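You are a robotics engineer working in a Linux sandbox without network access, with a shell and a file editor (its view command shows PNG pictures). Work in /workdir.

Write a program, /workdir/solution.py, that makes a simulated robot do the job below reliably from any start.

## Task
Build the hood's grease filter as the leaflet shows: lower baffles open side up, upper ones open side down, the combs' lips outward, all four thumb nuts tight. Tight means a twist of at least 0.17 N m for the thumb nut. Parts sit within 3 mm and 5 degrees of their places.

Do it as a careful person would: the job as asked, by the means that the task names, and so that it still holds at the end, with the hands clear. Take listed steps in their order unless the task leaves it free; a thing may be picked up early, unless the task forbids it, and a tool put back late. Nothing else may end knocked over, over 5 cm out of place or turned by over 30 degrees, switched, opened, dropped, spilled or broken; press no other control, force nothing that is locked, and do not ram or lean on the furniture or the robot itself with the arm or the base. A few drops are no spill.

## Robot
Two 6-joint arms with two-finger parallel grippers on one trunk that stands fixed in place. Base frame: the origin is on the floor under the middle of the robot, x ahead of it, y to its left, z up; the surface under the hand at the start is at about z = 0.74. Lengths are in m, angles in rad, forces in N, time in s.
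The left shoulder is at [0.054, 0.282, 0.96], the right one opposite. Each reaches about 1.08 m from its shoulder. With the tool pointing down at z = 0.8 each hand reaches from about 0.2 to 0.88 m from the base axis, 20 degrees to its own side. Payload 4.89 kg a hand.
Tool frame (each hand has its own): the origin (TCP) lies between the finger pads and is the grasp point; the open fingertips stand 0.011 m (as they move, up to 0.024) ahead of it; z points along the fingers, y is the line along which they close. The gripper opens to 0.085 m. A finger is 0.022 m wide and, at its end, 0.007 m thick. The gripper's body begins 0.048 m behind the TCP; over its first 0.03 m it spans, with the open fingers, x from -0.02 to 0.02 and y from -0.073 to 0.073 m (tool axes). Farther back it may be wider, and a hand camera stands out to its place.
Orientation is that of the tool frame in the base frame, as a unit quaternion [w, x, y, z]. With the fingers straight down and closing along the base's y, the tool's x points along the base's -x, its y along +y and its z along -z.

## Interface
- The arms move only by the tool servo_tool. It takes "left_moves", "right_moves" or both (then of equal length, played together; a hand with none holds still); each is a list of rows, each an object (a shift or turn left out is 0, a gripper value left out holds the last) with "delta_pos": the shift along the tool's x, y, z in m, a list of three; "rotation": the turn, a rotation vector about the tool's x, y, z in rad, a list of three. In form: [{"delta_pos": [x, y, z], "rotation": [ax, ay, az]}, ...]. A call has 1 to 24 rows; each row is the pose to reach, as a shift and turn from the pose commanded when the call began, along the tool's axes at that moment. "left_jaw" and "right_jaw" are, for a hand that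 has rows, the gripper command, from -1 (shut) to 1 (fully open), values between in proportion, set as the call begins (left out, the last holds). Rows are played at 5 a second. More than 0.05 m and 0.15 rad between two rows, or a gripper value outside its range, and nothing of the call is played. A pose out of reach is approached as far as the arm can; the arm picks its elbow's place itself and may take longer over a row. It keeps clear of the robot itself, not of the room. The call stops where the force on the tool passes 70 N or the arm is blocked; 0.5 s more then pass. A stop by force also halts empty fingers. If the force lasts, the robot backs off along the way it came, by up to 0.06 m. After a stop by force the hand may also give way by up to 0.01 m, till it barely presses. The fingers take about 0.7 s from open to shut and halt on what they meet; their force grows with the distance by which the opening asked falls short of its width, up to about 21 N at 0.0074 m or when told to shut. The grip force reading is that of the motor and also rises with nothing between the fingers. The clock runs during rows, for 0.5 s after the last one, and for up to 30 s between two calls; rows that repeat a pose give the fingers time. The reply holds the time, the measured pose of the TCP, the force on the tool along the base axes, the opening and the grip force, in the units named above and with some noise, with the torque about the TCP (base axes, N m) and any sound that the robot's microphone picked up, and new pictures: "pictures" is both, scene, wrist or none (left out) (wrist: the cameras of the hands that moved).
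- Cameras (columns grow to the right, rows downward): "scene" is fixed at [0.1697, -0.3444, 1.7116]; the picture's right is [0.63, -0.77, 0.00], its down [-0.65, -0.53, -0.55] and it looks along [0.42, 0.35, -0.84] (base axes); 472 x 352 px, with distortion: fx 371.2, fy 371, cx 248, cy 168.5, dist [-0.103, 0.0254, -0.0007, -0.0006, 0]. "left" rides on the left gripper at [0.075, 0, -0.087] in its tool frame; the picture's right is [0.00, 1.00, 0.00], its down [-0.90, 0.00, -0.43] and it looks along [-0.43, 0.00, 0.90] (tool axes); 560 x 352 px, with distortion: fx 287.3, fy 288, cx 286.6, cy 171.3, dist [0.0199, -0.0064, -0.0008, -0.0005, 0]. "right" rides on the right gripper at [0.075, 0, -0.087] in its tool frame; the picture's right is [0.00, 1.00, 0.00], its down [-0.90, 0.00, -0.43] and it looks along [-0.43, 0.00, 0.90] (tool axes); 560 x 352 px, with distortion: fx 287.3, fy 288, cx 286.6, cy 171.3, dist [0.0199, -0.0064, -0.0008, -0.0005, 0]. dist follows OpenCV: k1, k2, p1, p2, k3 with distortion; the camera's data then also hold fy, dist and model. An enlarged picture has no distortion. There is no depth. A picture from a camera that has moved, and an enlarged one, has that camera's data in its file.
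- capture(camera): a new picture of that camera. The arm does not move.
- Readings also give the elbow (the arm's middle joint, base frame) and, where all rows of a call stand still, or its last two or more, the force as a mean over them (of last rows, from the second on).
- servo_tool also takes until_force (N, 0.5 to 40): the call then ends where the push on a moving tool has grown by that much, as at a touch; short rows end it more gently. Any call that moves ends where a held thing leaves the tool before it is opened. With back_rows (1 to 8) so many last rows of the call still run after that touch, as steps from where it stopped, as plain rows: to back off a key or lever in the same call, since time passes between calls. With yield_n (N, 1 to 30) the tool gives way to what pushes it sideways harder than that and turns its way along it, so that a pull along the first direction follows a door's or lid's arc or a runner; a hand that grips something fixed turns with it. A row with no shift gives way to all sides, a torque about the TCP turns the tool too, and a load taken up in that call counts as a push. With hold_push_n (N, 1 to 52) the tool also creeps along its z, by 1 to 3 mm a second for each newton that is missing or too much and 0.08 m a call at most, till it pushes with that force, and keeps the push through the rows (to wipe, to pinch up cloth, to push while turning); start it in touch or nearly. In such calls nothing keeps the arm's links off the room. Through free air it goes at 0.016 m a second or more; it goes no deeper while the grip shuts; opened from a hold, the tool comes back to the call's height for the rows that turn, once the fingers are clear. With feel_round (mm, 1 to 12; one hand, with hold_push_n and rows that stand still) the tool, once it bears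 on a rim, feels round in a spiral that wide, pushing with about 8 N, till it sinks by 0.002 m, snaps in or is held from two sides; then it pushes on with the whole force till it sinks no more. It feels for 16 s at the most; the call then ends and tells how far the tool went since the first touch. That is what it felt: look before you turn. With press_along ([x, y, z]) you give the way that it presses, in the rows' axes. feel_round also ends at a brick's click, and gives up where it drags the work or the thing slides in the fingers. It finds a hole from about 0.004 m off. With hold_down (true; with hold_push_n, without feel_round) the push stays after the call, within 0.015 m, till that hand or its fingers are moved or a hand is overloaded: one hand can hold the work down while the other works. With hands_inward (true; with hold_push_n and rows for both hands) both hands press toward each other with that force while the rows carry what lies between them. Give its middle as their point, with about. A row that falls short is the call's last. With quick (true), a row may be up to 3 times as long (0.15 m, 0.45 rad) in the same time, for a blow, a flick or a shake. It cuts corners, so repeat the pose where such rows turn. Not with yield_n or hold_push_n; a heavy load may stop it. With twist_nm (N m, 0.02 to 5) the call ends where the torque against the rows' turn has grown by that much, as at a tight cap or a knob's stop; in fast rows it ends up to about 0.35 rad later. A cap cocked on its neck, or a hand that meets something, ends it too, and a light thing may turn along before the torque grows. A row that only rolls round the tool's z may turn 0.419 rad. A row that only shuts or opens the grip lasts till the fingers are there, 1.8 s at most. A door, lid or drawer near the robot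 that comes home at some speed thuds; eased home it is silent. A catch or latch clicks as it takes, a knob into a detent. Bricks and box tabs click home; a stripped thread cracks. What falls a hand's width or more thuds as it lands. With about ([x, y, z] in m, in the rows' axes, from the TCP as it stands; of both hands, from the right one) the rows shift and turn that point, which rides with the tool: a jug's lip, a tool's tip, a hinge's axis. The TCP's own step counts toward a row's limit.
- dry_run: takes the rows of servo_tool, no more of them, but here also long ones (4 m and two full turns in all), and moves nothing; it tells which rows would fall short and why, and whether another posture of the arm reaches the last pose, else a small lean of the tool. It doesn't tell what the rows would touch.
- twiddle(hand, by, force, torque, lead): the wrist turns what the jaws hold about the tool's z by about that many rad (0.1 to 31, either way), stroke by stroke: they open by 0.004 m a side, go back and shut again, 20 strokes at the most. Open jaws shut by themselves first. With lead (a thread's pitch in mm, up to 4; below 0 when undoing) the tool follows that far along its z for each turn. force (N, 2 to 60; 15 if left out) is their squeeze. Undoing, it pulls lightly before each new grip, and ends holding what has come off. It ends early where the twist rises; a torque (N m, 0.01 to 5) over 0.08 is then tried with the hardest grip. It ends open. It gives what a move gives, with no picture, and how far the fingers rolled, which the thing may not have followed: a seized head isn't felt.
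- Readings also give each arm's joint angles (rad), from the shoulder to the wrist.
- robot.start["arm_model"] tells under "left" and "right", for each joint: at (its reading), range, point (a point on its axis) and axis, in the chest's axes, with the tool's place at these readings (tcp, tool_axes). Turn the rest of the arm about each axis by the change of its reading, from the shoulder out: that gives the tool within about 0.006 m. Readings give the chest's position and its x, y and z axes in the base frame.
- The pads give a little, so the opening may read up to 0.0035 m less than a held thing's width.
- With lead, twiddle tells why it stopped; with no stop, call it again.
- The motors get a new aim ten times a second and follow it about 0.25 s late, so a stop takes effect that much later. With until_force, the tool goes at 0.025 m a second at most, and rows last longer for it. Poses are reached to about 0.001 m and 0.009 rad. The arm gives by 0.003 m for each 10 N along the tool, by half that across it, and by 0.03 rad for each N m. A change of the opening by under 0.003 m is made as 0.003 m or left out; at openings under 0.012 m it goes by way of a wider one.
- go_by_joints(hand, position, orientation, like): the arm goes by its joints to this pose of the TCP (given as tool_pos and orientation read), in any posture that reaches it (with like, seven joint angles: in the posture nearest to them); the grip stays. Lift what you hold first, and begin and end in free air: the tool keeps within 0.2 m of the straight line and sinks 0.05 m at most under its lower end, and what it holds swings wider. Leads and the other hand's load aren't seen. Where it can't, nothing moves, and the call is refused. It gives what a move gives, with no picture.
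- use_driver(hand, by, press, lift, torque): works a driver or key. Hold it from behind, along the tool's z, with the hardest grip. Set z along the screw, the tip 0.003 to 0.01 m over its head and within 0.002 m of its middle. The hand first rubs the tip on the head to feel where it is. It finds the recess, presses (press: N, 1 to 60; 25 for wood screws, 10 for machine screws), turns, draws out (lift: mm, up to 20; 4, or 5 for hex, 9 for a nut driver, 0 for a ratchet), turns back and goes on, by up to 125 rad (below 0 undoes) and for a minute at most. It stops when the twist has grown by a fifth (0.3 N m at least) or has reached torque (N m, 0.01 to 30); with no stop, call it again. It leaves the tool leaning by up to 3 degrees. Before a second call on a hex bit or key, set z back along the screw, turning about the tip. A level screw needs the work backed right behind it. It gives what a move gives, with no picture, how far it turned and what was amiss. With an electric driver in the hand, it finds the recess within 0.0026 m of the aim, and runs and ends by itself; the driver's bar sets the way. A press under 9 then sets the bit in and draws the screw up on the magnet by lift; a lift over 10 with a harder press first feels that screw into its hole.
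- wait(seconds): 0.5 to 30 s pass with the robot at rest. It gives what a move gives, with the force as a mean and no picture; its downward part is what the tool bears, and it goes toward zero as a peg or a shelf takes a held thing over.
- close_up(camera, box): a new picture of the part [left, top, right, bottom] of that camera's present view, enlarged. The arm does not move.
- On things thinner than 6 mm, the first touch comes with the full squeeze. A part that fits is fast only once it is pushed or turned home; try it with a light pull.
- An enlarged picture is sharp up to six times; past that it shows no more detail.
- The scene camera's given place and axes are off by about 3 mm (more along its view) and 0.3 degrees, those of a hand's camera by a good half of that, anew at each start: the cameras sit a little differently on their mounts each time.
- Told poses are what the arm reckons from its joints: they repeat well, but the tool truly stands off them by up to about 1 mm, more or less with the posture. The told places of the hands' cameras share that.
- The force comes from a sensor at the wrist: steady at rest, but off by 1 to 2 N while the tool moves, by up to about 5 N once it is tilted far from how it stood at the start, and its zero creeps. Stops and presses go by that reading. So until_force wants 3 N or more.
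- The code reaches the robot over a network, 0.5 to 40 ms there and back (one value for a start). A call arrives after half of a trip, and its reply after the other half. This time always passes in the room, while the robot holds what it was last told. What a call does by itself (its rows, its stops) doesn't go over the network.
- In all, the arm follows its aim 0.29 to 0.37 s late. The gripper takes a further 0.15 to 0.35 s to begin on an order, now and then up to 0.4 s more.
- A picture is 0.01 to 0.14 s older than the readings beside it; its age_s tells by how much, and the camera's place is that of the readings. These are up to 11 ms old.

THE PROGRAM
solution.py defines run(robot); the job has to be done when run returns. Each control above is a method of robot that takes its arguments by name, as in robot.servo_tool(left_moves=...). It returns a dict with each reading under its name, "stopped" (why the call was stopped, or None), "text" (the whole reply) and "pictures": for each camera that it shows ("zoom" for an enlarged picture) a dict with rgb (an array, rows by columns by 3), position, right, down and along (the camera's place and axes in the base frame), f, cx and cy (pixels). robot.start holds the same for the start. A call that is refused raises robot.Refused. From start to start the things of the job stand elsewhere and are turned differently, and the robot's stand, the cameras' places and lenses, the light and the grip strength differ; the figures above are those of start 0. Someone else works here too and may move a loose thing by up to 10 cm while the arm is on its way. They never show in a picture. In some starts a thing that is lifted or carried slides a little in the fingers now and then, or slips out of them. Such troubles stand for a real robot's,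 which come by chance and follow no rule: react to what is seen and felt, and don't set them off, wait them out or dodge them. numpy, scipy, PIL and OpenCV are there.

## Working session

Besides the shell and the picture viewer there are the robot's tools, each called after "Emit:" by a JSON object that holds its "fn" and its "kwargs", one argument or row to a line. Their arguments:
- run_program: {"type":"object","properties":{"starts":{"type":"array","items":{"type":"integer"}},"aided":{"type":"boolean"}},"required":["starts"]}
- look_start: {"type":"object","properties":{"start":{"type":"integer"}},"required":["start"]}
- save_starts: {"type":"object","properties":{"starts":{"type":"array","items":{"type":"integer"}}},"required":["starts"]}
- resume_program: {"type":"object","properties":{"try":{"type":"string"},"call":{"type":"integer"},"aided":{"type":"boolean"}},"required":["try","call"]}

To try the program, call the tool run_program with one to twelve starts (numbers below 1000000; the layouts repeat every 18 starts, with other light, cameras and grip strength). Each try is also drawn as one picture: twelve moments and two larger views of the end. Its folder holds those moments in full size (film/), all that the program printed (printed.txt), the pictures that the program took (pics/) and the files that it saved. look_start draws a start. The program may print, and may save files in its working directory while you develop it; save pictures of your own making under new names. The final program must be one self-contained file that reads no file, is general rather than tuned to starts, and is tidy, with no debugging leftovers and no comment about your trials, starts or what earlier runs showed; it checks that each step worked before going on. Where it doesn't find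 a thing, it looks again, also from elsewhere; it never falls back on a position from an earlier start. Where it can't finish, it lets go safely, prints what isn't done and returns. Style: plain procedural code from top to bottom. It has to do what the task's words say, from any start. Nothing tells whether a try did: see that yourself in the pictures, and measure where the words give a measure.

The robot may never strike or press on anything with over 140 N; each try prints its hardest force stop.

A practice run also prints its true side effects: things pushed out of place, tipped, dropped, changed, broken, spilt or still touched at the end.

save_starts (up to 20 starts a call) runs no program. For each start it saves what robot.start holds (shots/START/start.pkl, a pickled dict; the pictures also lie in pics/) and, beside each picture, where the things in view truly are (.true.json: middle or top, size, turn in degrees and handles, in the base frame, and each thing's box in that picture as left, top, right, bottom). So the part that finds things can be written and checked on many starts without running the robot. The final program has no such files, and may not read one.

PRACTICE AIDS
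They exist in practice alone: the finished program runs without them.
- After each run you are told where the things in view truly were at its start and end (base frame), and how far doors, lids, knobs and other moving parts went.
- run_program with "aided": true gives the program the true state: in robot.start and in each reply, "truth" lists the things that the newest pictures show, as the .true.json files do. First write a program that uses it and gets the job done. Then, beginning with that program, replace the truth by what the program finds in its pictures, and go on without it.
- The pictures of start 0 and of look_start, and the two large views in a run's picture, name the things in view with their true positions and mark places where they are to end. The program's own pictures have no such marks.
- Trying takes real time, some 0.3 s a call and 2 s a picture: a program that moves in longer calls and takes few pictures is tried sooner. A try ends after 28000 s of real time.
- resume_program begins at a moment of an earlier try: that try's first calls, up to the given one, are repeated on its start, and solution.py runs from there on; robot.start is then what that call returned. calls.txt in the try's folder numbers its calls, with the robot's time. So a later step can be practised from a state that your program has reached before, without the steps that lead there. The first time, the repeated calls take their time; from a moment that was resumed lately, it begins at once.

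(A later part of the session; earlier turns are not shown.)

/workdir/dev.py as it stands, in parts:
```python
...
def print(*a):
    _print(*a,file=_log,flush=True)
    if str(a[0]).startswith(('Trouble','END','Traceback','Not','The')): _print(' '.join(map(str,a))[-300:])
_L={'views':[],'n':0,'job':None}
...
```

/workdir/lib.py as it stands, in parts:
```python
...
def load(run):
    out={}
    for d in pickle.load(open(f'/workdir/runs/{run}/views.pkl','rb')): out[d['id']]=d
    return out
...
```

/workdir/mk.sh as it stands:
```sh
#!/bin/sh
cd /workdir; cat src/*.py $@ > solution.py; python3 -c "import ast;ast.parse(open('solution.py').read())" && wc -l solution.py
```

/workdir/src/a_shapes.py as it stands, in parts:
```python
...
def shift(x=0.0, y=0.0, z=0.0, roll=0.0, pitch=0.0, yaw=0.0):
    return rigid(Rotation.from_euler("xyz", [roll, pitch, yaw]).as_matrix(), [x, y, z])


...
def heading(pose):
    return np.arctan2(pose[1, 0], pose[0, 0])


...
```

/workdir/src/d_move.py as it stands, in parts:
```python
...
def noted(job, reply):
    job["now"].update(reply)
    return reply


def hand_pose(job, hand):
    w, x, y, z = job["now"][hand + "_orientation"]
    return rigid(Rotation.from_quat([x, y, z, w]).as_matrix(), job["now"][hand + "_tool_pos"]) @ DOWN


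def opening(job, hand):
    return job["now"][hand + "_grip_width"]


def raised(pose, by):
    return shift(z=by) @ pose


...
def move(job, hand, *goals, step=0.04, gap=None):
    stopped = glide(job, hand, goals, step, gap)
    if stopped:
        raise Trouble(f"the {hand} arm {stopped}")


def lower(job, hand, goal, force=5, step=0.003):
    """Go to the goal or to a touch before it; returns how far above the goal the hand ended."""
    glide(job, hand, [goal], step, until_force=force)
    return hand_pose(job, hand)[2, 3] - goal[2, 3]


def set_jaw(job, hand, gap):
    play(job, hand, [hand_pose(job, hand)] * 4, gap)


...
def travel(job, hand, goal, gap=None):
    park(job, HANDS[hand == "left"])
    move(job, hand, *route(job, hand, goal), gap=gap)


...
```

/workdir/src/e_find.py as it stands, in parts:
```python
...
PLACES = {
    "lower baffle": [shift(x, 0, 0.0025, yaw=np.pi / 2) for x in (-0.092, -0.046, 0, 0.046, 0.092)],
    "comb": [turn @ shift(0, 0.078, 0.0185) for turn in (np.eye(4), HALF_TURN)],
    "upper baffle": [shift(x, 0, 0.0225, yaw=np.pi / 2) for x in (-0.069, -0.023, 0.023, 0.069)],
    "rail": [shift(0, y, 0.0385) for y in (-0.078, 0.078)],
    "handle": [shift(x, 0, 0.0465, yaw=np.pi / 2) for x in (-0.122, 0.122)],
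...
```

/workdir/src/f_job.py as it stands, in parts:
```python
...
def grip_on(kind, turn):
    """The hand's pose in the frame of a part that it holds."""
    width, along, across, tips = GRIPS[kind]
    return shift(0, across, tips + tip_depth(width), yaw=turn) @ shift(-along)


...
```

```bash
cd /workdir; cat src/e_find.py src/f_job.py
```

```text
# ---------------------------------------------------------------- finding the things

# The leaflet's steps in their order, with each part's place in the frame.
PLACES = {
    "lower baffle": [shift(x, 0, 0.0025, yaw=np.pi / 2) for x in (-0.092, -0.046, 0, 0.046, 0.092)],
    "comb": [turn @ shift(0, 0.078, 0.0185) for turn in (np.eye(4), HALF_TURN)],
    "upper baffle": [shift(x, 0, 0.0225, yaw=np.pi / 2) for x in (-0.069, -0.023, 0.023, 0.069)],
    "rail": [shift(0, y, 0.0385) for y in (-0.078, 0.078)],
    "handle": [shift(x, 0, 0.0465, yaw=np.pi / 2) for x in (-0.122, 0.122)],
    "nut": [shift(x / 1000, y / 1000, 0.0503) for x, y in STUDS],
}
BENCH_MIDDLE, BENCH_RADIUS = np.array([0.62, 0.13]), 0.75


def built(job):
    return [(kind, job["frame"] @ PLACES[kind][number]) for kind, number in job["placed"]]


def known(job):
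    return [("frame", job["frame"])] + built(job) + job["loose"]


def free_places(job, kind):
    return [number for number in range(len(PLACES[kind])) if (kind, number) not in job["placed"]]


def nearer_hand(job, pose):
    return min(HANDS, key=lambda hand: stretch(job, hand, pose))


def survey(job):
    """Each hand's pictures of its half of the bench."""
    rows = (0.44, 0.62, 0.80)
    return {hand: [view_from(job, hand, (x, y, TABLE), 0.42, lean=0.2)
                   for y, xs in ((outer, rows), (inner, rows[::-1])) for x in xs]
            for hand, outer, inner in (("right", -0.38, -0.08), ("left", 0.58, 0.22))}


def best_views(views, kind, pose, count):
    """The views that show most of the thing, most nearly from above."""
    points = apply(pose, SHAPES[kind]["points"][::7])
    return sorted(views, key=lambda view: -in_sight(view, points).mean()
                  / norm(view["camera"][:3, 3] - pose[:3, 3]))[:count]


def find_frame(views):
    fits = []
    for _, pose in spot(views, "frame", BENCH_MIDDLE, BENCH_RADIUS, 3):
        pose[2, 3] = TABLE
        fits.append(locate(best_views(views, "frame", pose, 1), "frame", pose, (0.005, 0.005, 0.002, 0.004, 0.004, 0.03)))
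    pose, support = max(fits, key=lambda fit: fit[1], default=(None, 0))
    return pose if support > 0.45 else None


def calibrate(job, hand, views):
    """Find how the hand's camera truly sits, from pictures of the frame taken from several sides."""
    point = drawn_in(job, hand, job["frame"], 0.78)[:3, 3]
    close = [view_from(job, hand, point, 0.26, yaw, lean) for yaw, lean in ((-1.5, 0), (0, -0.3), (0, 0.5), (1.5, 0))]
    guess = level(locate(close, "frame", job["frame"], SLID)[0])
    guess[2, 3] = TABLE
    pose, support, mount = refine(views + close, "frame", guess, guess, SLID, (), [0.002] * 3 + [0.004] * 3)
    if support > 0.45:
        job["frame"], job["mount"][hand] = pose, job["mount"][hand] @ mount
        for view in views:
            view["camera"] = view["camera"] @ mount
    return support > 0.45


def missing(job, kind):
    return len(free_places(job, kind)) - sum(other == kind for other, _ in job["loose"])


def take_stock(job, views, middle=BENCH_MIDDLE, radius=BENCH_RADIUS):
    """Add to the list of loose parts those that are missing from it and show in these views."""
    for kinds in (["comb"], ["handle"], ["rail"], ["lower baffle", "upper baffle"], ["nut"]):
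        count = sum(missing(job, kind) for kind in kinds)
        fits = []
        for score, pose in spot(views, kinds[0], middle, radius, count + 3, known(job)) if count else []:
            pose[2, 3] = TABLE + (0.014 if kinds[0] in ("comb", "rail") else 0.006)
            kind, pose, support = examine(best_views(views, kinds[0], pose, 3), kinds[0], pose)
            fits.append((score + 2 * support, kind, pose))
        for merit, kind, pose in sorted(fits, key=lambda fit: -fit[0]):
            if merit > 1.5 and missing(job, kind):
                job["loose"].append((kind, pose))


def bare_places(views):
    """Places on the bare bench between the arms that have room for any part, the handiest first."""
    middle = np.array([0.42, 0.03])
    maps = [plan_view(views, colour, 0, middle, 360) for colour in ("metal", "black", "red", "brass")]
    clutter = patch_mean(cv2.erode(np.max([image for image, _ in maps], 0), np.ones((5, 5))), 0, 0, 0.07, 0.17)
    cells = maps[0][1][90:270:10, 90:270:10].reshape(-1, 3)
    cost = clutter[90:270:10, 90:270:10].ravel() + 0.1 * norm(cells[:, :2] - middle, axis=1)
    return cells[np.argsort(cost)[:60]]


def start_looking(job):
    views = survey(job)
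    job["frame"] = find_frame(views["left"] + views["right"])
    if job["frame"] is None:
        raise Trouble("the frame was not found")
    for hand in HANDS:
        if not calibrate(job, hand, views[hand]):
            raise Trouble(f"the {hand} camera's pictures of the frame did not agree")
    take_stock(job, views["left"] + views["right"])
    job["bare"] = bare_places(views["left"] + views["right"])


def search_near(job, pose):
    hand = nearer_hand(job, pose)
    views = [view_from(job, hand, (pose[0, 3] + ahead, pose[1, 3], TABLE), 0.36, lean=0.2) for ahead in (-0.07, 0.07)]
    take_stock(job, views, pose[:2, 3], 0.16)


def search_bench(job):
    views = survey(job)
    job["loose"] = []
    take_stock(job, views["left"] + views["right"])


def look_closely(job, hand, kind, pose):
    """A fresh fit of a loose part from close by, or None if it is not there any more."""
    if kind == "nut":
        views = [view_from(job, hand, pose[:3, 3], 0.2, 0, lean, [200, 60, 370, 167]) for lean in (-0.45, 0)]
    else:
        across = np.arctan(np.tan(heading(pose) + np.pi / 2))
        views = [view_from(job, hand, pose[:3, 3], 0.22, across, lean) for lean in (-0.35, 0)]
    seen, pose, support = examine(views, kind, pose)
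    return pose if seen == kind and support > 0.45 else None


# ---------------------------------------------------------------- handling the parts

# For each kind: its width between the fingers, where they take it (along, across), and how far down their tips go.
# A baffle is taken off its middle so that its end shows in the hand's camera.
GRIPS = {
    "lower baffle": (0.030, 0.016, 0, 0.005),
    "upper baffle": (0.030, 0.016, 0, 0.004),
    "comb": (0.0256, 0, 0.0018, 0.002),
    "rail": (0.022, 0, 0, 0.001),
    "handle": (0.014, 0, 0, 0.022),
    "nut": (0.0246, 0, 0, 0.0075),
}
STUD_TIP = 0.061


def grip_on(kind, turn):
    """The hand's pose in the frame of a part that it holds."""
    width, along, across, tips = GRIPS[kind]
    return shift(0, across, tips + tip_depth(width), yaw=turn) @ shift(-along)


def room_for(job, pose, gap):
    """How far the gripper at this pose stays from the things that are known."""
    points = np.vstack([apply(inv(pose @ DOWN) @ other, SHAPES[kind]["points"]) for kind, other in known(job)])
    return heights_over(gripper_faces(gap), points).max(2).min()


def can_reach(job, hand, pose, limit=REACH):
    return stretch(job, hand, pose) < limit and abs(heading(pose)) < WRIST_TURN


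def grasps(job, kind, pose):
    """Ways to take the part, the best first: each the hand's pose and the part's pose in the hand."""
    if kind == "nut":
        options = [(shift(*pose[:3, 3], yaw=yaw) @ grip_on(kind, 0), inv(grip_on(kind, 0)))
                   for yaw in np.linspace(-1.5, 1.5, 11)]
        return sorted(options, key=lambda way: 0.002 * abs(heading(way[0])) - min(room_for(job, way[0], 0.035), 0.012))
    roll, pitch, yaw = Rotation.from_matrix(pose[:3, :3]).as_euler("xyz")
    pose = shift(*pose[:3, 3], roll * (abs(roll) > 0.1), pitch * (abs(pitch) > 0.02), yaw)
    options = [(pose @ grip_on(kind, turn), inv(grip_on(kind, turn))) for turn in (0, np.pi)]
    return sorted(options, key=lambda way: abs(heading(way[0])))


def targets(job, hand, kind, held):
    """The free places that this hand can bring its part to, in order, each with the part's pose in the frame."""
    found = []
    for number in free_places(job, kind):
        turns = [0] if kind == "comb" else np.arange(4) * np.pi / 2 if kind == "nut" else [0, np.pi]
        seats = [PLACES[kind][number] @ shift(yaw=turn) for turn in turns]
        seat = min(seats, key=lambda seat: abs(heading(job["frame"] @ seat @ inv(held))))
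        if can_reach(job, hand, job["frame"] @ seat @ inv(held)):
            found.append((number, seat))
    return found


def plan_grasp(job, kind, pose):
    """The hand and grasp for a part: one that gets it to a free place if there is any, else one that lifts it."""
    options = [(hand, grasp, held) for grasp, held in grasps(job, kind, pose) for hand in HANDS
               if can_reach(job, hand, grasp, REACH + 0.025)]
    if not options:
        raise Trouble(f"a {kind} lies out of reach")
    return min(options, key=lambda way: (not targets(job, way[0], kind, way[2]), way[0] != nearer_hand(job, pose)))


def see_held(job, hand, views, spread=GRIPPED):
    """Measure how the part sits in the fingers: it stays put in the views while its background shifts."""
    kind, held = job["held"][hand]
    views = [dict(view, camera=inv(view["hand"]) @ view["camera"], hand=np.eye(4)) for view in views]
    held, support = locate(views, kind, held, spread)
    if support < 0.45:
        raise Trouble(f"the {kind} does not show in the fingers as it should")
    job["held"][hand] = kind, held
    return held


def pick(job, hand, kind, grasp, held):
    width = GRIPS[kind][0]
    travel(job, hand, grasp @ shift(z=0.035), width + 0.011)
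    if lower(job, hand, grasp, 4, 0.005) > 0.003:
        raise Trouble(f"the fingers met something above the {kind}")
    set_jaw(job, hand, 0)
    if not -0.005 < opening(job, hand) - width < 0.002:
        raise Trouble(f"the fingers shut to {opening(job, hand):.4f} m, which is no {kind}")
    job["held"][hand] = kind, shift(z=grasp[2, 3] - hand_pose(job, hand)[2, 3]) @ held
    move(job, hand, raised(grasp, 0.04), step=0.015)
    see_held(job, hand, [take_view(job, hand)], (0.0005,) + GRIPPED[1:])


def let_go(job, hand):
    """Open just enough to clear the part and rise."""
    kind, _ = job["held"].pop(hand)
    set_jaw(job, hand, GRIPS[kind][0] + 0.008)
    move(job, hand, raised(hand_pose(job, hand), 0.05), step=0.02)


def put_aside(job, hand):
    """Set the held part down on the bare bench, where both hands reach it."""
    kind, held = job["held"][hand]
    points = np.vstack([apply(pose, SHAPES[other]["points"]) for other, pose in known(job)])
    point = max(job["bare"], key=lambda point: min((np.abs(points - point)[:, :2] - (0.06, 0.16)).max(1).min(), 0))
    poses = [shift(*point, yaw=yaw) for yaw in (-np.pi / 2, np.pi / 2)]
    pose = min(poses, key=lambda pose: heading(pose @ inv(held)) * (1 if hand == "left" else -1))
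    travel(job, hand, raised(pose, 0.03) @ inv(held))
    lower(job, hand, raised(pose, -0.002) @ inv(held), 4)
    let_go(job, hand)
    job["loose"].insert(0, (kind, pose))


def see_frame(job, views, others):
    guess = raised(job["frame"], TABLE - job["frame"][2, 3])
    pose, support = locate(views, "frame", guess, SLID, others)
    if support < 0.45:
        raise Trouble("the frame is not where it was")
    job["frame"] = level(pose)


def overlook(job, hand, over):
    """A pose at the same height and heading from which the camera sees one whole side of the frame."""
    turn = heading(inv(job["frame"]) @ over)
    pose = job["frame"] @ shift(yaw=turn) @ shift(-0.076 if abs(np.cos(turn)) > 0.7 else -0.033)
    return drawn_in(job, hand, rigid(over[:3, :3], [pose[0, 3], pose[1, 3], over[2, 3]]), REACH)


def line_up(job, hand, seat):
    """Hold the part over its place and judge part and frame in the same pictures; returns the hand's goal."""
    for _ in range(4):
        kind, before = job["held"][hand]
        over = raised(job["frame"] @ seat, STUD_TIP + 0.02 - seat[2, 3]) @ inv(before)
        views = []
        for pose in (overlook(job, hand, over), over):
            travel(job, hand, pose)
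            views.append(take_view(job, hand))
        held = see_held(job, hand, views)
        see_frame(job, [dict(view, holds=[(kind, view["hand"] @ held)]) for view in views], built(job))
        goal = job["frame"] @ seat @ inv(held)
        if norm(goal[:2, 3] - over[:2, 3]) < 0.003 and norm(as_vector(inv(before) @ held)[3:5]) < 0.04:
            return goal
    raise Trouble(f"the {kind} would not stay lined up")


def seat_part(job, hand, seat):
    kind = job["held"][hand][0]
    entry = 0.02 if "baffle" in kind else STUD_TIP + 0.005 - seat[2, 3]
    for _ in range(2):
        goal = line_up(job, hand, seat)
        move(job, hand, raised(goal, STUD_TIP + 0.012 - seat[2, 3]), raised(goal, entry), step=0.015)
        settle_at(job, hand, raised(goal, entry))
        short = lower(job, hand, raised(goal, -0.0005))
        if short < 0.0025:
            let_go(job, hand)
            return
        move(job, hand, raised(goal, STUD_TIP + 0.02 - seat[2, 3]), step=0.01)
    raise Trouble(f"the {kind} stopped {short:.3f} m above its place")


def screw_on(job, hand, seat):
    robot = job["robot"]
    goal = line_up(job, hand, seat)
    start = raised(goal, STUD_TIP + 0.004 - seat[2, 3])
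    move(job, hand, raised(start, 0.008), start, step=0.01)
    settle_at(job, hand, start)
    short = lower(job, hand, goal, 4, 0.002)
    for _ in range(3):
        reply = noted(job, robot.twiddle(hand=hand, by=31, lead=1.0, torque=0.25))
        print(reply["text"], (hand_pose(job, hand) - goal)[:3, 3] * 1000)
    let_go(job, hand)


def check_seat(job, hand, kind, number):
    place = job["frame"] @ PLACES[kind][number]
    view = view_from(job, hand, place[:3, 3], 0.23, np.arctan(np.tan(heading(place) + np.pi / 2)))
    see_frame(job, [view], built(job) + [(kind, place)])
    place = job["frame"] @ PLACES[kind][number]
    pose, support = locate([view], kind, place, SEATED, built(job))
    error = as_vector(inv(place) @ pose)
    if support < 0.45 or norm(error[:3]) > 0.003 or norm(error[3:]) > 0.07:
        raise Trouble(f"the {kind} does not show in its place")


def add_part(job, kind):
    """Fetch one loose part of this kind and put it into the filter, or a step nearer to it."""
    if missing(job, kind) == len(free_places(job, kind)):
        search_bench(job)
    index = next((i for i, (other, _) in enumerate(job["loose"]) if other == kind), None)
    if index is None:
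        raise Trouble(f"no loose {kind} was found")
    _, pose = job["loose"].pop(index)
    job["lost"] = kind, pose
    pose = look_closely(job, plan_grasp(job, kind, pose)[0], kind, pose)
    if pose is None:
        raise Trouble(f"the {kind} is not where it was")
    hand, grasp, held = plan_grasp(job, kind, pose)
    pick(job, hand, kind, grasp, held)
    places = targets(job, hand, kind, job["held"][hand][1])
    if not places:
        put_aside(job, hand)
        return
    number, seat = places[0]
    (screw_on if kind == "nut" else seat_part)(job, hand, seat)
    job["lost"] = kind, job["frame"] @ seat
    check_seat(job, hand, kind, number)
    job["placed"].append((kind, number))


def recover(job):
    """After a trouble: empty the hands, then look for the part that was being handled."""
    for hand in HANDS:
        if hand in job["held"]:
            kind, held = job["held"][hand]
            if opening(job, hand) > GRIPS[kind][0] - 0.005:
                put_aside(job, hand)
            else:
                job["lost"] = kind, hand_pose(job, hand) @ job["held"].pop(hand)[1]
        if hand_pose(job, hand)[2, 3] < TABLE + 0.14:
            set_jaw(job, hand, opening(job, hand) + 0.008)
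            move(job, hand, raised(hand_pose(job, hand), 0.05), step=0.02)
    search_near(job, job["lost"][1])


def new_job(robot):
    bases = {hand: np.array(robot.start["chest position"][:2]) + robot.start["arm_model"][hand]["point"][0][:2]
             for hand in HANDS}
    return {"robot": robot, "now": dict(robot.start), "bases": bases, "mount": {hand: np.eye(4) for hand in HANDS},
            "frame": None, "loose": [], "placed": [], "held": {}}


def build(job):
    troubles = 0
    for kind in PLACES:
        while free_places(job, kind):
            try:
                add_part(job, kind)
            except Trouble as trouble:
                print("Trouble:", trouble)
                troubles += 1
                if troubles > 3 or kind == 'nut':
                    return
                recover(job)


def run(robot):
    job = new_job(robot)
    start_looking(job)
    build(job)
```

```bash
cd /workdir; cat dev.py res.py lib.py; ls runs; nproc
```

```text
# ================= development hooks
import pickle as _pk, time as _tm
np.set_printoptions(precision=1,suppress=True,linewidth=170)
_log=open('log.txt','w'); _print=print
def print(*a):
    _print(*a,file=_log,flush=True)
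    if str(a[0]).startswith(('Trouble','END','Traceback','Not','The')): _print(' '.join(map(str,a))[-300:])
_L={'views':[],'n':0,'job':None}
def _s(p):
    v=np.r_[p[:3,3]*1000,np.degrees(Rotation.from_matrix(p[:3,:3]).as_euler('xyz'))]; return '['+' '.join('%.1f'%x for x in v)+']'
def _wrap(name,after=None,before=None):
    f=globals()[name]
    def g(*a,**k):
        if before: before(*a,**k)
        r=f(*a,**k)
        if after: after(r,*a,**k)
        return r
    globals()[name]=g
def _noted(r,job,reply):
    _L['n']+=1
    if reply.get('stopped'): print('   #%d t%.0f STOP'%(_L['n'],reply['t']),reply['stopped'][:150])
    for l in reply.get('text','').split('\n'):
        if any(w in l.lower() for w in('sound','heard','thud','click','crack')): print('   #%d SOUND'%_L['n'],l[:150])
_wrap('noted',_noted)
_vo=view_of
def view_of(picture,mount,hp,op):
    v=_vo(picture,mount,hp,op); _L['n']+=1; v['id']=_L['n']
    job=_L['job']
    if job:
        pic={k:x for k,x in picture.items() if k!='rgb'}
        _L['views'].append(dict(id=v['id'],pic=pic,jpg=cv2.imencode('.png',picture['rgb'])[1],mount=mount,hand=hp,op=op,state={k:_pk.loads(_pk.dumps(x)) for k,x in job.items() if k not in('robot','now')}))
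    return v
def _nj(r,robot): _L['job']=r
if 'RESUME' in globals():
    _nj0=new_job
    def new_job(robot):
        robot.start.setdefault('arm_model',{h:{'point':[[0.06,s*0.42,0]]} for h,s in(('left',1),('right',-1))}); robot.start.setdefault('chest position',[0,0,0.96])
        job=_nj0(robot); job['now'].update(RESUME[2]); job['now'].update(robot.start); return job
_wrap('new_job',_nj)
_last={}
def _loc(r,views,kind,*a,**k): _last[kind]=r
_wrap('locate',_loc)
_wrap('calibrate',lambda r,job,hand,v:print('cal',hand,r,'mount',_s(job['mount'][hand]),'frame',_s(job['frame'])))
def _ex(r,v,kind,g): print(' ' if _L['job'].get('bare') is not None else '~','  #%d examine'%v[-1]['id'],kind,'->',r[0],_s(r[1]),'%.2f'%r[2])
_wrap('examine',_ex)
_wrap('take_stock',lambda r,job,*a:print('stock',{k:sum(o==k for o,_ in job['loose']) for k in PLACES}))
_ST={}
def _ap(job,kind):
    print('== #%d t%.0f'%(_L['n'],job['now']['t']),kind,len(job['placed']))
    _ST[_L['n']]=(_pk.dumps({k:x for k,x in job.items() if k not in('robot','now')}),{k:x for k,x in job['now'].items() if k.startswith(('left_','right_')) or k=='t'})
_wrap('add_part',before=_ap)
_wrap('pick',lambda r,job,hand,*a:print('  picked',hand,'w %.1f'%(1000*opening(job,hand)),'f',job['now'][hand+'_finger_force'],'F',job['now'][hand+'_contact_force']))
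def _try(name,rep):
    f=globals()[name]
    def g(*a,**k):
        try: return f(*a,**k)
        finally: rep(*a,**k)
    globals()[name]=g
def _sh(job,hand,view,*a):
    k=job['held'][hand][0]; print('  #%d held'%view[-1]['id'],_s(_last[k][0]),'%.2f'%_last[k][1])
_try('see_held',_sh)
_try('see_frame',lambda job,view,*a:print('  #%d frame'%view[-1]['id'],_s(_last['frame'][0]),'%.2f'%_last['frame'][1]))
_try('check_seat',lambda job,hand,kind,n:print('  seat',kind,n,_s(inv(job['frame']@PLACES[kind][n])@_last[kind][0]),'%.2f'%_last[kind][1]))
_wrap('lower',lambda r,job,hand,*a,**k:print('  #%d lower short %.1f'%(_L['n'],r*1000),'F',job['now'][hand+'_contact_force']))
_wrap('put_aside',lambda r,job,hand,*a:print('  aside',_s(job['loose'][0][1])))
_run=run
if 'RESUME' in globals():
    def start_looking(job):
        import base64
        job.update(_pk.loads(base64.b64decode(RESUME[1]))); _L['n']=RESUME[0]
def run(robot):
    t0=_tm.time()
    try: _run(robot)
    except Exception as e:
        import traceback; print(traceback.format_exc()[-900:])
    finally:
        job=_L['job']
        _pk.dump(_L['views'],open('views.pkl','wb'))
        _ST[_L['n']]=(_pk.dumps({k:x for k,x in job.items() if k not in('robot','now')}),{k:x for k,x in job['now'].items() if k.startswith(('left_','right_')) or k=='t'}); _pk.dump(_ST,open('states.pkl','wb'))
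        print('END calls',_L['n'],'placed',len(job['placed']),'t %.0f'%job['now']['t'],'real %.0f'%(_tm.time()-t0))
import sys,pickle,base64,os
run,n=sys.argv[1],int(sys.argv[2])
st=pickle.load(open(f'runs/{run}/states.pkl','rb'))[n]
now={}
if isinstance(st,tuple): st,now=st
open('resume_state.txt','w').write(f'\nRESUME=({n},"{base64.b64encode(st).decode()}",{now!r})\n')
os.system('./mk.sh resume_state.txt dev.py '+' '.join(sys.argv[3:]))
import pickle,sys,json,time,glob,os
exec(''.join(open(f).read() for f in sorted(glob.glob('/workdir/src/*.py'))))
np.set_printoptions(precision=2,suppress=True,linewidth=170)
def load(run):
    out={}
    for d in pickle.load(open(f'/workdir/runs/{run}/views.pkl','rb')): out[d['id']]=d
    return out
def V(d):
    v=view_of(dict(d['pic'],rgb=cv2.imdecode(d['jpg'],1)),d['mount'],d['hand'],d['op']); v['state']=d['state']; v['id']=d['id']; return v
def S(p):
    v=np.r_[p[:3,3]*1000,np.degrees(Rotation.from_matrix(p[:3,:3]).as_euler('xyz'))]; return '['+' '.join('%.1f'%x for x in v)+']'
def P(x,y,z,r=0,p=0,w=0): return shift(x/1000,y/1000,z/1000,*np.radians([r,p,w]))
def overlay(v,items=(),k=1,others=()):
    im=cv2.resize((255*(v['rgb']/255.)**0.8).astype('uint8'),None,fx=k,fy=k,interpolation=cv2.INTER_CUBIC)
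    for kind,pose in items:
        Q,N=outline(v,kind,pose,others)[:2]
        for u in pixels(v,apply(inv(v['camera'])@pose,Q)): cv2.circle(im,tuple(np.round(((u+0.5)*k-0.5)*8).astype(int)),4 if k==1 else 7,(255,0,0),-1,cv2.LINE_AA,3)
    return im
def sheet(ims,cols,fn='/workdir/pics/m.png'):
    h=max(i.shape[0] for i in ims); w=max(i.shape[1] for i in ims)
    ims=[np.pad(i,((0,h-i.shape[0]),(0,w-i.shape[1]),(0,0))) for i in ims]; ims+=[ims[0]*0]*(-len(ims)%cols)
    cv2.imwrite(fn,np.vstack([np.hstack(ims[i:i+cols]) for i in range(0,len(ims),cols)])[...,::-1])
002_start0
003_start0
004_start0
005_start0
006_start0
006_start14
006_start2
006_start3
007_start0
008_start0
008_start1
008_start10
008_start12
008_start13
008_start14
008_start15
008_start16
008_start17
008_start2
008_start3
008_start5
009_start1
009_start11
009_start15
009_start4
009_start6
009_start7
009_start8
009_start9
010_start0
011_start0
011_start14
011_start16
011_start2
012_start0
012_start14
012_start16
012_start3
013_start3
2
```

```bash
cd /workdir; cat runs/013_start3/log.txt | cut -c1-220; ls runs/013_start3 runs/013_start3/film; cat runs/013_start3/printed.txt | cut -c1-400 | head -40
```

```text
== #339 t580 rail 11
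    #344 examine rail -> rail [806.6 80.6 754.9 2.1 -0.0 90.1] 0.83
  #346 lower short -0.7 F [-0.2, -0.3, 1.0]
  #349 held [0.0 0.2 -27.3 0.0 0.3 179.8] 0.92
  picked left w 22.1 f 25.1 F [-0.6, -0.2, -1.0]
  #353 held [0.0 0.1 -27.0 0.0 -0.6 179.8] 0.80
  #353 frame [579.6 84.1 739.6 0.0 0.0 172.1] 0.85
  #359 lower short 0.2 F [1.3, -0.5, -0.8]
  #363 frame [579.7 83.6 739.8 0.0 -0.0 172.3] 0.63
  seat rail 0 [0.1 -0.2 -0.1 0.1 -0.5 -0.2] 0.75
== #363 t622 rail 12
    #367 examine rail -> rail [863.1 80.6 754.7 1.2 -0.1 90.1] 0.90
  #369 lower short -0.1 F [-0.6, -0.4, 0.7]
  #372 held [-0.0 0.0 -28.0 0.0 0.3 -179.9] 0.93
  picked left w 22.1 f 25.0 F [-0.3, -0.2, -1.2]
  #376 held [-0.1 0.3 -27.7 0.0 0.6 -179.8] 0.80
  #376 frame [580.1 84.3 739.6 0.0 0.0 172.1] 0.84
  #382 lower short 0.1 F [-0.7, 0.1, -0.6]
  #386 frame [579.6 84.0 739.9 -0.0 0.0 172.1] 0.76
  seat rail 1 [-0.4 0.1 0.1 -0.1 0.0 -0.2] 0.72
== #386 t660 handle 13
    #391 examine handle -> handle [666.0 -411.1 748.6 -0.8 0.3 0.2] 0.73
  #393 lower short 0.5 F [-0.6, 0.4, 0.3]
  #396 held [0.6 0.0 -48.2 -0.2 -0.5 -0.1] 0.63
  picked right w 14.1 f 24.4 F [-0.1, 0.2, -1.8]
  #400 held [0.5 -0.8 -48.6 -0.1 -0.9 -0.2] 0.66
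  #400 frame [580.4 85.0 740.7 -0.0 -0.0 172.0] 0.68
  #406 lower short 0.9 F [-0.3, -0.4, 0.1]
  #410 frame [579.9 84.0 740.0 -0.0 0.0 172.2] 0.65
  seat handle 0 [-0.2 1.0 0.2 -0.6 0.0 -0.0] 0.71
== #410 t703 handle 14
    #414 examine handle -> handle [559.7 -468.9 747.5 1.0 -4.5 4.7] 0.70
  #416 lower short 0.3 F [-0.5, -0.3, -0.4]
  #419 held [0.7 -0.2 -48.7 -0.3 0.5 -0.1] 0.66
  picked right w 14.1 f 24.4 F [-0.5, 0.6, -2.3]
  #423 held [0.6 -1.3 -47.6 -0.4 -0.8 -0.1] 0.63
  #423 frame [580.7 84.9 740.7 -0.0 -0.0 172.0] 0.63
  #429 lower short 0.6 F [-0.2, -0.4, 0.4]
  #433 frame [580.8 84.3 740.2 0.0 0.0 171.8] 0.64
  seat handle 1 [0.2 -0.5 0.1 -0.8 0.0 0.3] 0.73
== #433 t742 nut 15
    #437 examine nut -> nut [650.6 -85.6 749.1 -0.8 1.2 -0.0] 0.51
  #439 lower short 0.3 F [0.0, 0.0, 0.1]
  #442 held [0.2 -0.0 -32.6 0.0 0.9 -0.0] 0.75
  picked right w 23.5 f 24.9 F [-0.3, 0.3, -1.0]
  #446 held [0.8 0.1 -33.7 -0.0 0.9 -0.0] 0.73
  #446 frame [580.7 84.4 740.7 -0.0 -0.0 172.0] 0.77
   #448 t763 STOP stopped in row 7 (right hand): the force on the tool changed by as much as was asked; the commanded pose now lies on the row's line, as far along as t
  #448 lower short 6.0 F [-0.6, 0.0, 0.1]
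t: 825.8
left_tool_pos: [0.4185, 0.5195, 1.0809]
left_orientation: [0.002, -0.004, 1.0, -0.001]
left_contact_force: [-0.8, 0.0, 0.5]
left_mean force: [-0.73, 0.08, 0.59]
left_ft_torque: [-0.01, -0.1, 0.01]
left_grip_width: 0.0853
left_finger_force: 0.0
left_joint angles: [-0.642, -0.346, 0.0, 2.012, 1.669, 1.567, -0.635]
left_elbow: [-0.051, 0.328, 1.3599]
right_tool_pos: [0.4478, 0.0245, 0.8286]
right_orientation: [0.006, 0.857, 0.515, 0.005]
right_contact_force: [-0.4, -0.1, -0.3]
right_mean force: [-0.41, 0.06, -0.45]
right_ft_torque: [-0.02, -0.06, 0.0]
right_grip_width: 0.0357
right_finger_force: 0.0
right_joint angles: [0.63, 0.461, 0.0, 1.871, 2.34, 1.583, 2.69]
right_elbow: [0.209, -0.3031, 1.341]
chest position: [0.0, 0.0001, 0.96]
chest axes: [[1.0, 0.0, 0.0], [0.0, 1.0, 0.0], [0.0, 0.0, 1.0]]
fingers rolled: 17.628
strokes: 7 [0.1 0.4 3.9]
t: 888.4
left_tool_pos: [0.4185, 0.5195, 1.0809]
left_orientation: [0.002, -0.004, 1.0, -0.001]
left_contact_force: [-0.5, 0.0, 0.8]
left_mean force: [-0.71, 0.08, 0.59]
left_ft_torque: [-0.02, -0.07, 0.01]
left_grip_width: 0.0853
left_finger_force: 0.1
left_joint angles: [-0.642, -0.346, 0.0, 2.012, 1.669, 1.567, -0.635]
left_elbow: [-0.051, 0.328, 1.3599]
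right_tool_pos: [0.4471, 0.0232, 0.8269]
right_orientation: [0.003, 0.856, 0.517, 0.0]
right_contact_force: [0.4, -0.2, -0.1]
right_mean force: [0.38, -0.15, -0.24]
right_ft_torque: [0.01, 0.06, 0.0]
right_grip_width: 0.0357
right_finger_force: 0.0
right_joint angles: [0.625, 0.464, 0.0, 1.871, 2.337, 1.576, 2.681]
right_elbow: [0.2099, -0.303, 1.3399]
chest position: [0.0, 0.0001, 0.96]
chest axes: [[1.0, 0.0, 0.0], [0.0, 1.0, 0.0], [0.0, 0.0, 1.0]]
fingers rolled: 15.708
strokes: 6 [-0.6 -0.9  2.2]
   #451 t925 STOP the twist at the wrist rose to the torque asked for
t: 924.9
left_tool_pos: [0.4185, 0.5195, 1.0809]
left_orientation: [0.002, -0.004, 1.0, -0.001]
left_contact_force: [-0.7, 0.2, 0.5]
left_mean force: [-0.62, 0.15, 0.49]
left_ft_torque: [-0.06, -0.09, 0.02]
left_grip_width: 0.0853
left_finger_force: 0.1
left_joint angles: [-0.642, -0.346, 0.0, 2.012, 1.669, 1.567, -0.635]
left_elbow: [-0.051, 0.328, 1.3599]
right_tool_pos: [0.4474, 0.0244, 0.8266]
right_orientation: [0.003, 0.661, 0.75, -0.001]
right_contact_force: [-0.1, 0.3, -0.4]
right_mean force: [-0.29, 0.33, -0.44]
right_ft_torque: [-0.07, -0.01, -0.01]
right_grip_width: 0.0357
right_finger_force: 0.1
right_joint angles: [0.627, 0.468, 0.0, 1.866, 2.332, 1.576, 2.072]
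right_elbow: [0.2109, -0.302, 1.339]
chest position: [0.0, 0.0001, 0.96]
chest axes: [[1.0, 0.0, 0.0], [0.0, 1.0, 0.0], [0.0, 0.0, 1.0]]
fingers rolled: 5.672
strokes: 4
stopped: the twist at the wrist rose to the torque asked for [-0.3  0.3  1.9]
  #455 frame [580.5 84.4 740.4 -0.0 0.0 172.1] 0.84
  seat nut 0 [0.8 -0.4 -0.2 -0.0 0.0 -0.0] 0.80
== #455 t933 nut 16
    #459 examine nut -> nut [586.0 -104.8 748.9 -1.1 1.3 -0.0] 0.51
  #461 lower short -0.3 F [0.2, 0.0, 0.2]
  #464 held [0.2 0.3 -32.0 -0.0 1.1 -0.0] 0.77
  picked right w 23.1 f 24.8 F [0.6, -0.1, -0.9]
  #468 held [1.0 -0.0 -33.0 0.0 0.3 0.0] 0.76
  #468 frame [580.3 84.3 740.2 0.0 0.0 171.9] 0.74
   #470 t957 STOP stopped in row 7 (right hand): the force on the tool changed by as much as was asked; the commanded pose now lies on the row's line, as far along as t
  #470 lower short 6.3 F [0.2, 0.0, 0.0]
t: 1019.1
left_tool_pos: [0.4185, 0.5195, 1.0809]
left_orientation: [0.002, -0.004, 1.0, -0.001]
left_contact_force: [0.1, 0.5, 0.9]
left_mean force: [0.04, 0.54, 0.87]
left_ft_torque: [-0.08, 0.01, 0.01]
left_grip_width: 0.0853
left_finger_force: 0.1
left_joint angles: [-0.642, -0.346, 0.0, 2.012, 1.669, 1.567, -0.635]
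left_elbow: [-0.051, 0.328, 1.3599]
right_tool_pos: [0.7104, 0.1449, 0.8269]
right_orientation: [0.006, 0.857, 0.515, 0.0]
right_contact_force: [-0.2, 0.2, -0.3]
right_mean force: [-0.19, 0.24, -0.34]
right_ft_torque: [-0.04, -0.01, 0.01]
right_grip_width: 0.0357
right_finger_force: 0.0
right_joint angles: [0.562, 1.065, 0.0, 0.759, 1.824, 1.583, 2.621]
right_elbow: [0.3709, -0.2161, 1.1659]
chest position: [0.0, 0.0001, 0.96]
chest axes: [[1.0, 0.0, 0.0], [0.0, 1.0, 0.0], [0.0, 0.0, 1.0]]
fingers rolled: 17.628
strokes: 7 [-0.4  0.3  3.4]
t: 1080.8
left_tool_pos: [0.4185, 0.5195, 1.0808]
left_orientation: [0.002, -0.004, 1.0, -0.001]
left_contact_force: [-0.1, 0.6, 1.0]
left_mean force: [-0.06, 0.65, 0.99]
left_ft_torque: [-0.09, -0.02, 0.01]
left_grip_width: 0.0853
left_finger_force: 0.0
left_joint angles: [-0.642, -0.346, 0.0, 2.012, 1.669, 1.567, -0.635]
left_elbow: [-0.051, 0.328, 1.3599]
right_tool_pos: [0.7109, 0.1446, 0.8241]
right_orientation: [0.002, 0.857, 0.516, -0.005]
right_contact_force: [-0.2, 0.0, -0.1]
right_mean force: [-0.02, 0.12, -0.08]
right_ft_torque: [-0.02, -0.03, -0.01]
right_grip_width: 0.0357
right_finger_force: 0.0
right_joint angles: [0.56, 1.073, 0.0, 0.744, 1.808, 1.574, 2.616]
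right_elbow: [0.373, -0.216, 1.163]
chest position: [0.0, 0.0001, 0.96]
chest axes: [[1.0, 0.0, 0.0], [0.0, 1.0, 0.0], [0.0, 0.0, 1.0]]
fingers rolled: 15.708
strokes: 6 [0.1 0.  0.6]
   #473 t1118 STOP the twist at the wrist rose to the torque asked for
t: 1117.5
left_tool_pos: [0.4185, 0.5195, 1.0809]
left_orientation: [0.002, -0.004, 1.0, -0.001]
left_contact_force: [0.0, 0.9, 0.8]
left_mean force: [0.01, 0.99, 0.74]
left_ft_torque: [-0.14, -0.03, 0.0]
left_grip_width: 0.0853
left_finger_force: 0.0
left_joint angles: [-0.642, -0.346, 0.0, 2.012, 1.669, 1.567, -0.635]
left_elbow: [-0.051, 0.328, 1.3599]
right_tool_pos: [0.7114, 0.1445, 0.8236]
right_orientation: [0.0, -0.389, 0.921, -0.001]
right_contact_force: [-0.1, 0.6, -0.4]
right_mean force: [-0.16, 0.78, -0.08]
right_ft_torque: [-0.1, -0.02, 0.02]
right_grip_width: 0.0357
right_finger_force: 0.0
right_joint angles: [0.559, 1.068, 0.0, 0.759, 1.827, 1.573, -0.241]
right_elbow: [0.372, -0.217, 1.1649]
chest position: [0.0, 0.0001, 0.96]
chest axes: [[1.0, 0.0, 0.0], [0.0, 1.0, 0.0], [0.0, 0.0, 1.0]]
fingers rolled: 4.328
strokes: 4
stopped: the twist at the wrist rose to the torque asked for [ 0.6 -0.1  0.1]
  #477 frame [581.9 87.9 740.1 -0.0 -0.0 173.1] 0.69
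  seat nut 1 [-0.5 5.1 -1.6 -0.4 -0.1 0.0] 0.90
Trouble: the nut does not show in its place
END calls 477 placed 16 t 1122 real 517
runs/013_start3:
calls.txt
film
film.png
log.txt
pics
printed.txt
solution.py
states.pkl
views.pkl

runs/013_start3/film:
00_0s.png
01_27s.png
02_74s.png
03_129s.png
04_186s.png
05_231s.png
06_325s.png
07_405s.png
08_569s.png
09_707s.png
10_1019s.png
11_1123s.png
Trouble: the nut does not show in its place
END calls 477 placed 16 t 1122 real 517
```

View /workdir/start0/pics/000_scene.png

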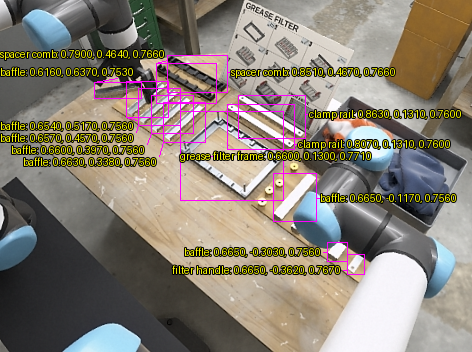

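```bash
cd /workdir; cat > ex8.py <<'EOF'

def build(job):
    robot=job['robot']; hand='right'
    job['frame']=shift(0.5805,0.0844,0.7404,yaw=np.radians(172.0))
    for number in (0,1):
        place=job['frame']@PLACES['nut'][number]
        goal=shift(*place[:3,3],yaw=1.0)@grip_on('nut',0)
        travel(job,hand,raised(goal,0.03),0.036)
        print('short',lower(job,hand,goal,4))
        set_jaw(job,hand,0)
        r=noted(job,robot.wait(seconds=0.5)); t0=np.array(r[hand+'_ft_torque']); h0=heading(hand_pose(job,hand))
        _print('w',opening(job,hand),t0,r[hand+'_contact_force'])
        if number==0:
            for i in range(14):
                p=hand_pose(job,hand)
                r=noted(job,robot.servo_tool(right_moves=[{'rotation':[0,0,0.012]}]*3))
                _print(i,'%.3f'%(h0-heading(hand_pose(job,hand))),r[hand+'_ft_torque'],r['stopped'], [l for l in r['text'].split('\n') if 'sound' in l])
                if abs(r[hand+'_ft_torque'][2])>0.3: break
        else:
            r=noted(job,robot.servo_tool(right_moves=[{'rotation':[0,0,0.01*(i+1)]} for i in range(24)],twist_nm=0.2))
            _print('%.3f'%(h0-heading(hand_pose(job,hand))),r[hand+'_ft_torque'],r['stopped'])
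            r=noted(job,robot.twiddle(hand=hand,by=3,lead=1.0,torque=0.25))
            _print(r['text'][-200:], sorted(k for k in r if not k.startswith(('left','right'))))
        set_jaw(job,hand,0.036)
        move(job,hand,raised(hand_pose(job,hand),0.05))
EOF
python3 res.py 013_start3 477 ex8.py; tail -3 runs/013_start3/calls.txt | cut -c1-200
```

```text
1103 solution.py
475 1120.3 s servo_tool
476 1122.5 s servo_tool
477 1122.6 s capture
```

Emit:
{"fn": "resume_program", "kwargs": {
  "try": "013_start3",
  "call": 477
}}

```text
start 3: the program ran to its end; ended at 1166 s after 16 calls; force stops 0; side effects: none; picture: runs/014_start3/film.png
truly, at the start (base frame, m): grease filter frame middle [0.58, 0.084, 0.771], turned -8.0 degrees; baffle middle [0.577, 0.599, 0.748], turned 130.0 degrees; baffle middle [0.665, 0.456, 0.756], turned -90.0 degrees; baffle middle [0.648, 0.393, 0.756], turned 84.0 degrees; baffle middle [0.665, 0.336, 0.756], turned -90.0 degrees; baffle middle [0.639, 0.268, 0.756], turned 85.0 degrees; baffle middle [0.665, -0.167, 0.756], turned 90.0 degrees; baffle middle [0.665, -0.229, 0.756], turned 90.0 degrees; baffle middle [0.665, -0.291, 0.756], turned 90.0 degrees; baffle middle [0.665, -0.353, 0.756], turned 90.0 degrees; spacer comb middle [0.798, 0.396, 0.766], turned 90.0 degrees; clamp rail middle [0.807, 0.081, 0.76], turned -90.0 degrees; filter handle middle [0.665, -0.412, 0.767], turned 0.0 degrees; spacer comb middle [0.86, 0.396, 0.766], turned -90.0 degrees; clamp rail middle [0.863, 0.081, 0.76], turned -90.0 degrees; filter handle middle [0.557, -0.469, 0.766], turned -175.0 degrees
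truly, at the end (base frame, m): grease filter frame middle [0.58, 0.084, 0.771], turned -8.0 degrees; baffle middle [0.535, 0.09, 0.751], turned 172.0 degrees; baffle middle [0.58, 0.083, 0.751], turned -8.0 degrees; baffle middle [0.626, 0.077, 0.751], turned 172.0 degrees; baffle middle [0.671, 0.071, 0.751], turned -8.0 degrees; baffle middle [0.489, 0.096, 0.751], turned 172.0 degrees; baffle middle [0.649, 0.074, 0.771], turned 172.0 degrees; baffle middle [0.558, 0.087, 0.771], turned 172.0 degrees; baffle middle [0.603, 0.08, 0.771], turned 172.0 degrees; baffle middle [0.511, 0.093, 0.771], turned 172.0 degrees; spacer comb middle [0.591, 0.163, 0.769], turned -8.0 degrees; clamp rail middle [0.59, 0.161, 0.784], turned -8.0 degrees; filter handle middle [0.701, 0.066, 0.807], turned 82.0 degrees; spacer comb middle [0.568, 0.004, 0.769], turned 172.0 degrees; thumb nut middle [0.711, 0.144, 0.8], turned -168.0 degrees; thumb nut middle [0.692, -0.105, 0.756], turned -180.0 degrees
w 0.0235 [0.1 0.1 0.1] [-2.8, 2.7, 0.2]
0 0.000 [-0.18, -0.05, 0.22] None []
1 0.016 [-0.15, 0.06, 0.32] None []
w 0.0239 [-0.   0.1 -0. ] [1.1, 0.8, -0.4]
0.175 [-0.12, -0.05, 0.0] stopped in row 19 (right hand): the torque grew by the amount asked; the commanded pose is now the measured one
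, 1.165]
chest position: [0.0, 0.0001, 0.96]
chest axes: [[1.0, 0.0, 0.0], [0.0, 1.0, 0.0], [0.0, 0.0, 1.0]]
fingers rolled: 0.0
strokes: 2
stopped: the twist at the wrist rose to the torque asked for ['chest axes', 'chest position', 'fingers rolled', 'pictures', 'stopped', 'strokes', 't', 'text']
END calls 493 placed 16 t 1166 real 51
```

```bash
cd /workdir; cat > ex8.py <<'EOF'

def nutturn(job,hand,place):
    r=job['robot'].capture(camera=hand); _L['n']+=1
    tr=r['truth']
    if isinstance(tr,dict): tr=sum([v for v in tr.values() if isinstance(v,list)],[])
    c=[t for t in tr if 'nut' in t['name'] and norm(np.array(t['middle'])[:2]-place[:2,3])<0.02]
    return {k:v for k,v in c[0].items() if k not in('box','name','size')} if c else None
def build(job):
    robot=job['robot']; hand='right'
    job['frame']=shift(0.5805,0.0844,0.7404,yaw=np.radians(172.0))
    number=1
    place=job['frame']@PLACES['nut'][number]
    goal=shift(*place[:3,3],yaw=0.5)@grip_on('nut',0)
    travel(job,hand,raised(goal,0.03),0.036)
    lower(job,hand,goal,4)
    _print(nutturn(job,hand,place))
    set_jaw(job,hand,0)
    r=noted(job,robot.wait(seconds=0.5)); h0=heading(hand_pose(job,hand))
    _print('w',opening(job,hand),r[hand+'_ft_torque'],r[hand+'_contact_force'],nutturn(job,hand,place))
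    for step in [-0.03,-0.03,-0.1,-0.14,-0.14,-0.14]+[0.14,0.14,0.1,0.07,0.07,0.05,0.05,0.05,0.05,0.05,0.05,0.1,0.1,0.1]:
        r=noted(job,robot.servo_tool(right_moves=[{'rotation':[0,0,step]}]*3))
        _print(step,'%.3f'%(h0-heading(hand_pose(job,hand))),r[hand+'_ft_torque'],r['stopped'], [l for l in r['text'].split('\n') if 'sound' in l],nutturn(job,hand,place))
    set_jaw(job,hand,0.036)
    move(job,hand,raised(hand_pose(job,hand),0.05))
EOF
python3 res.py 013_start3 477 ex8.py; python3 -c "
import json;d=json.load(open('shots/0/pics/000_scene.true.json'));print(str(d)[:600])"
```

```text
1102 solution.py
{'time_s': 0.0, 'things': [{'name': 'grease filter frame', 'centre': [0.66, 0.13, 0.771], 'size': [0.272, 0.185, 0.061], 'yaw': -90.0, 'tilt': 0, 'foot_top_z': [0.74, 0.801], 'box': [180, 111, 283, 200]}, {'name': 'baffle', 'centre': [0.616, 0.637, 0.753], 'size': [0.03, 0.176, 0.016], 'yaw': -131.0, 'tilt': 4, 'foot_top_z': [0.74, 0.767], 'box': [94, 82, 141, 98]}, {'name': 'baffle', 'centre': [0.654, 0.517, 0.756], 'size': [0.03, 0.176, 0.016], 'yaw': -87.0, 'tilt': 0, 'foot_top_z': [0.748, 0.764], 'box': [126, 81, 168, 117]}, {'name': 'baffle', 'centre': [0.657, 0.457, 0.756], 'size': [0.03
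```

Emit:
{"fn": "resume_program", "kwargs": {
  "try": "013_start3",
  "call": 477,
  "aided": true
}}

```text
start 3: the program ran to its end; ended at 1129 s after 3 calls; force stops 0; side effects: none; picture: runs/015_start3/film.png
truly, at the start (base frame, m): grease filter frame middle [0.58, 0.084, 0.771], turned -8.0 degrees; baffle middle [0.577, 0.599, 0.748], turned 130.0 degrees; baffle middle [0.665, 0.456, 0.756], turned -90.0 degrees; baffle middle [0.648, 0.393, 0.756], turned 84.0 degrees; baffle middle [0.665, 0.336, 0.756], turned -90.0 degrees; baffle middle [0.639, 0.268, 0.756], turned 85.0 degrees; baffle middle [0.665, -0.167, 0.756], turned 90.0 degrees; baffle middle [0.665, -0.229, 0.756], turned 90.0 degrees; baffle middle [0.665, -0.291, 0.756], turned 90.0 degrees; baffle middle [0.665, -0.353, 0.756], turned 90.0 degrees; spacer comb middle [0.798, 0.396, 0.766], turned 90.0 degrees; clamp rail middle [0.807, 0.081, 0.76], turned -90.0 degrees; filter handle middle [0.665, -0.412, 0.767], turned 0.0 degrees; spacer comb middle [0.86, 0.396, 0.766], turned -90.0 degrees; clamp rail middle [0.863, 0.081, 0.76], turned -90.0 degrees; filter handle middle [0.557, -0.469, 0.766], turned -175.0 degrees
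truly, at the end (base frame, m): grease filter frame middle [0.58, 0.084, 0.771], turned -8.0 degrees; baffle middle [0.535, 0.09, 0.751], turned 172.0 degrees; baffle middle [0.58, 0.083, 0.751], turned -8.0 degrees; baffle middle [0.626, 0.078, 0.751], turned 172.0 degrees; baffle middle [0.671, 0.071, 0.751], turned -8.0 degrees; baffle middle [0.489, 0.096, 0.751], turned 172.0 degrees; baffle middle [0.648, 0.074, 0.771], turned 172.0 degrees; baffle middle [0.557, 0.088, 0.771], turned 172.0 degrees; baffle middle [0.603, 0.081, 0.771], turned 172.0 degrees; baffle middle [0.511, 0.093, 0.771], turned 172.0 degrees; spacer comb middle [0.591, 0.163, 0.769], turned -8.0 degrees; clamp rail middle [0.59, 0.161, 0.784], turned -8.0 degrees; filter handle middle [0.7, 0.066, 0.807], turned 82.0 degrees; spacer comb middle [0.568, 0.005, 0.769], turned 172.0 degrees; filter handle middle [0.458, 0.102, 0.807], turned -98.0 degrees; thumb nut middle [0.711, 0.144, 0.8], turned -168.0 degrees
_print(nutturn(job,hand,place))
           ~~~~~~~^^^^^^^^^^^^^^^^
  File "solution.py", line 1084, in nutturn
    c=[t for t in tr if 'nut' in t['name'] and norm(np.array(t['middle'])[:2]-place[:2,3])<0.02]
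                                                             ~^^^^^^^^^^
KeyError: 'middle'

END calls 480 placed 16 t 1129 real 4
```

```bash
cd /workdir; sed -i "s/t\['middle'\]/t['centre']/" ex8.py; python3 res.py 013_start3 477 ex8.py
```

```text
1102 solution.py
```

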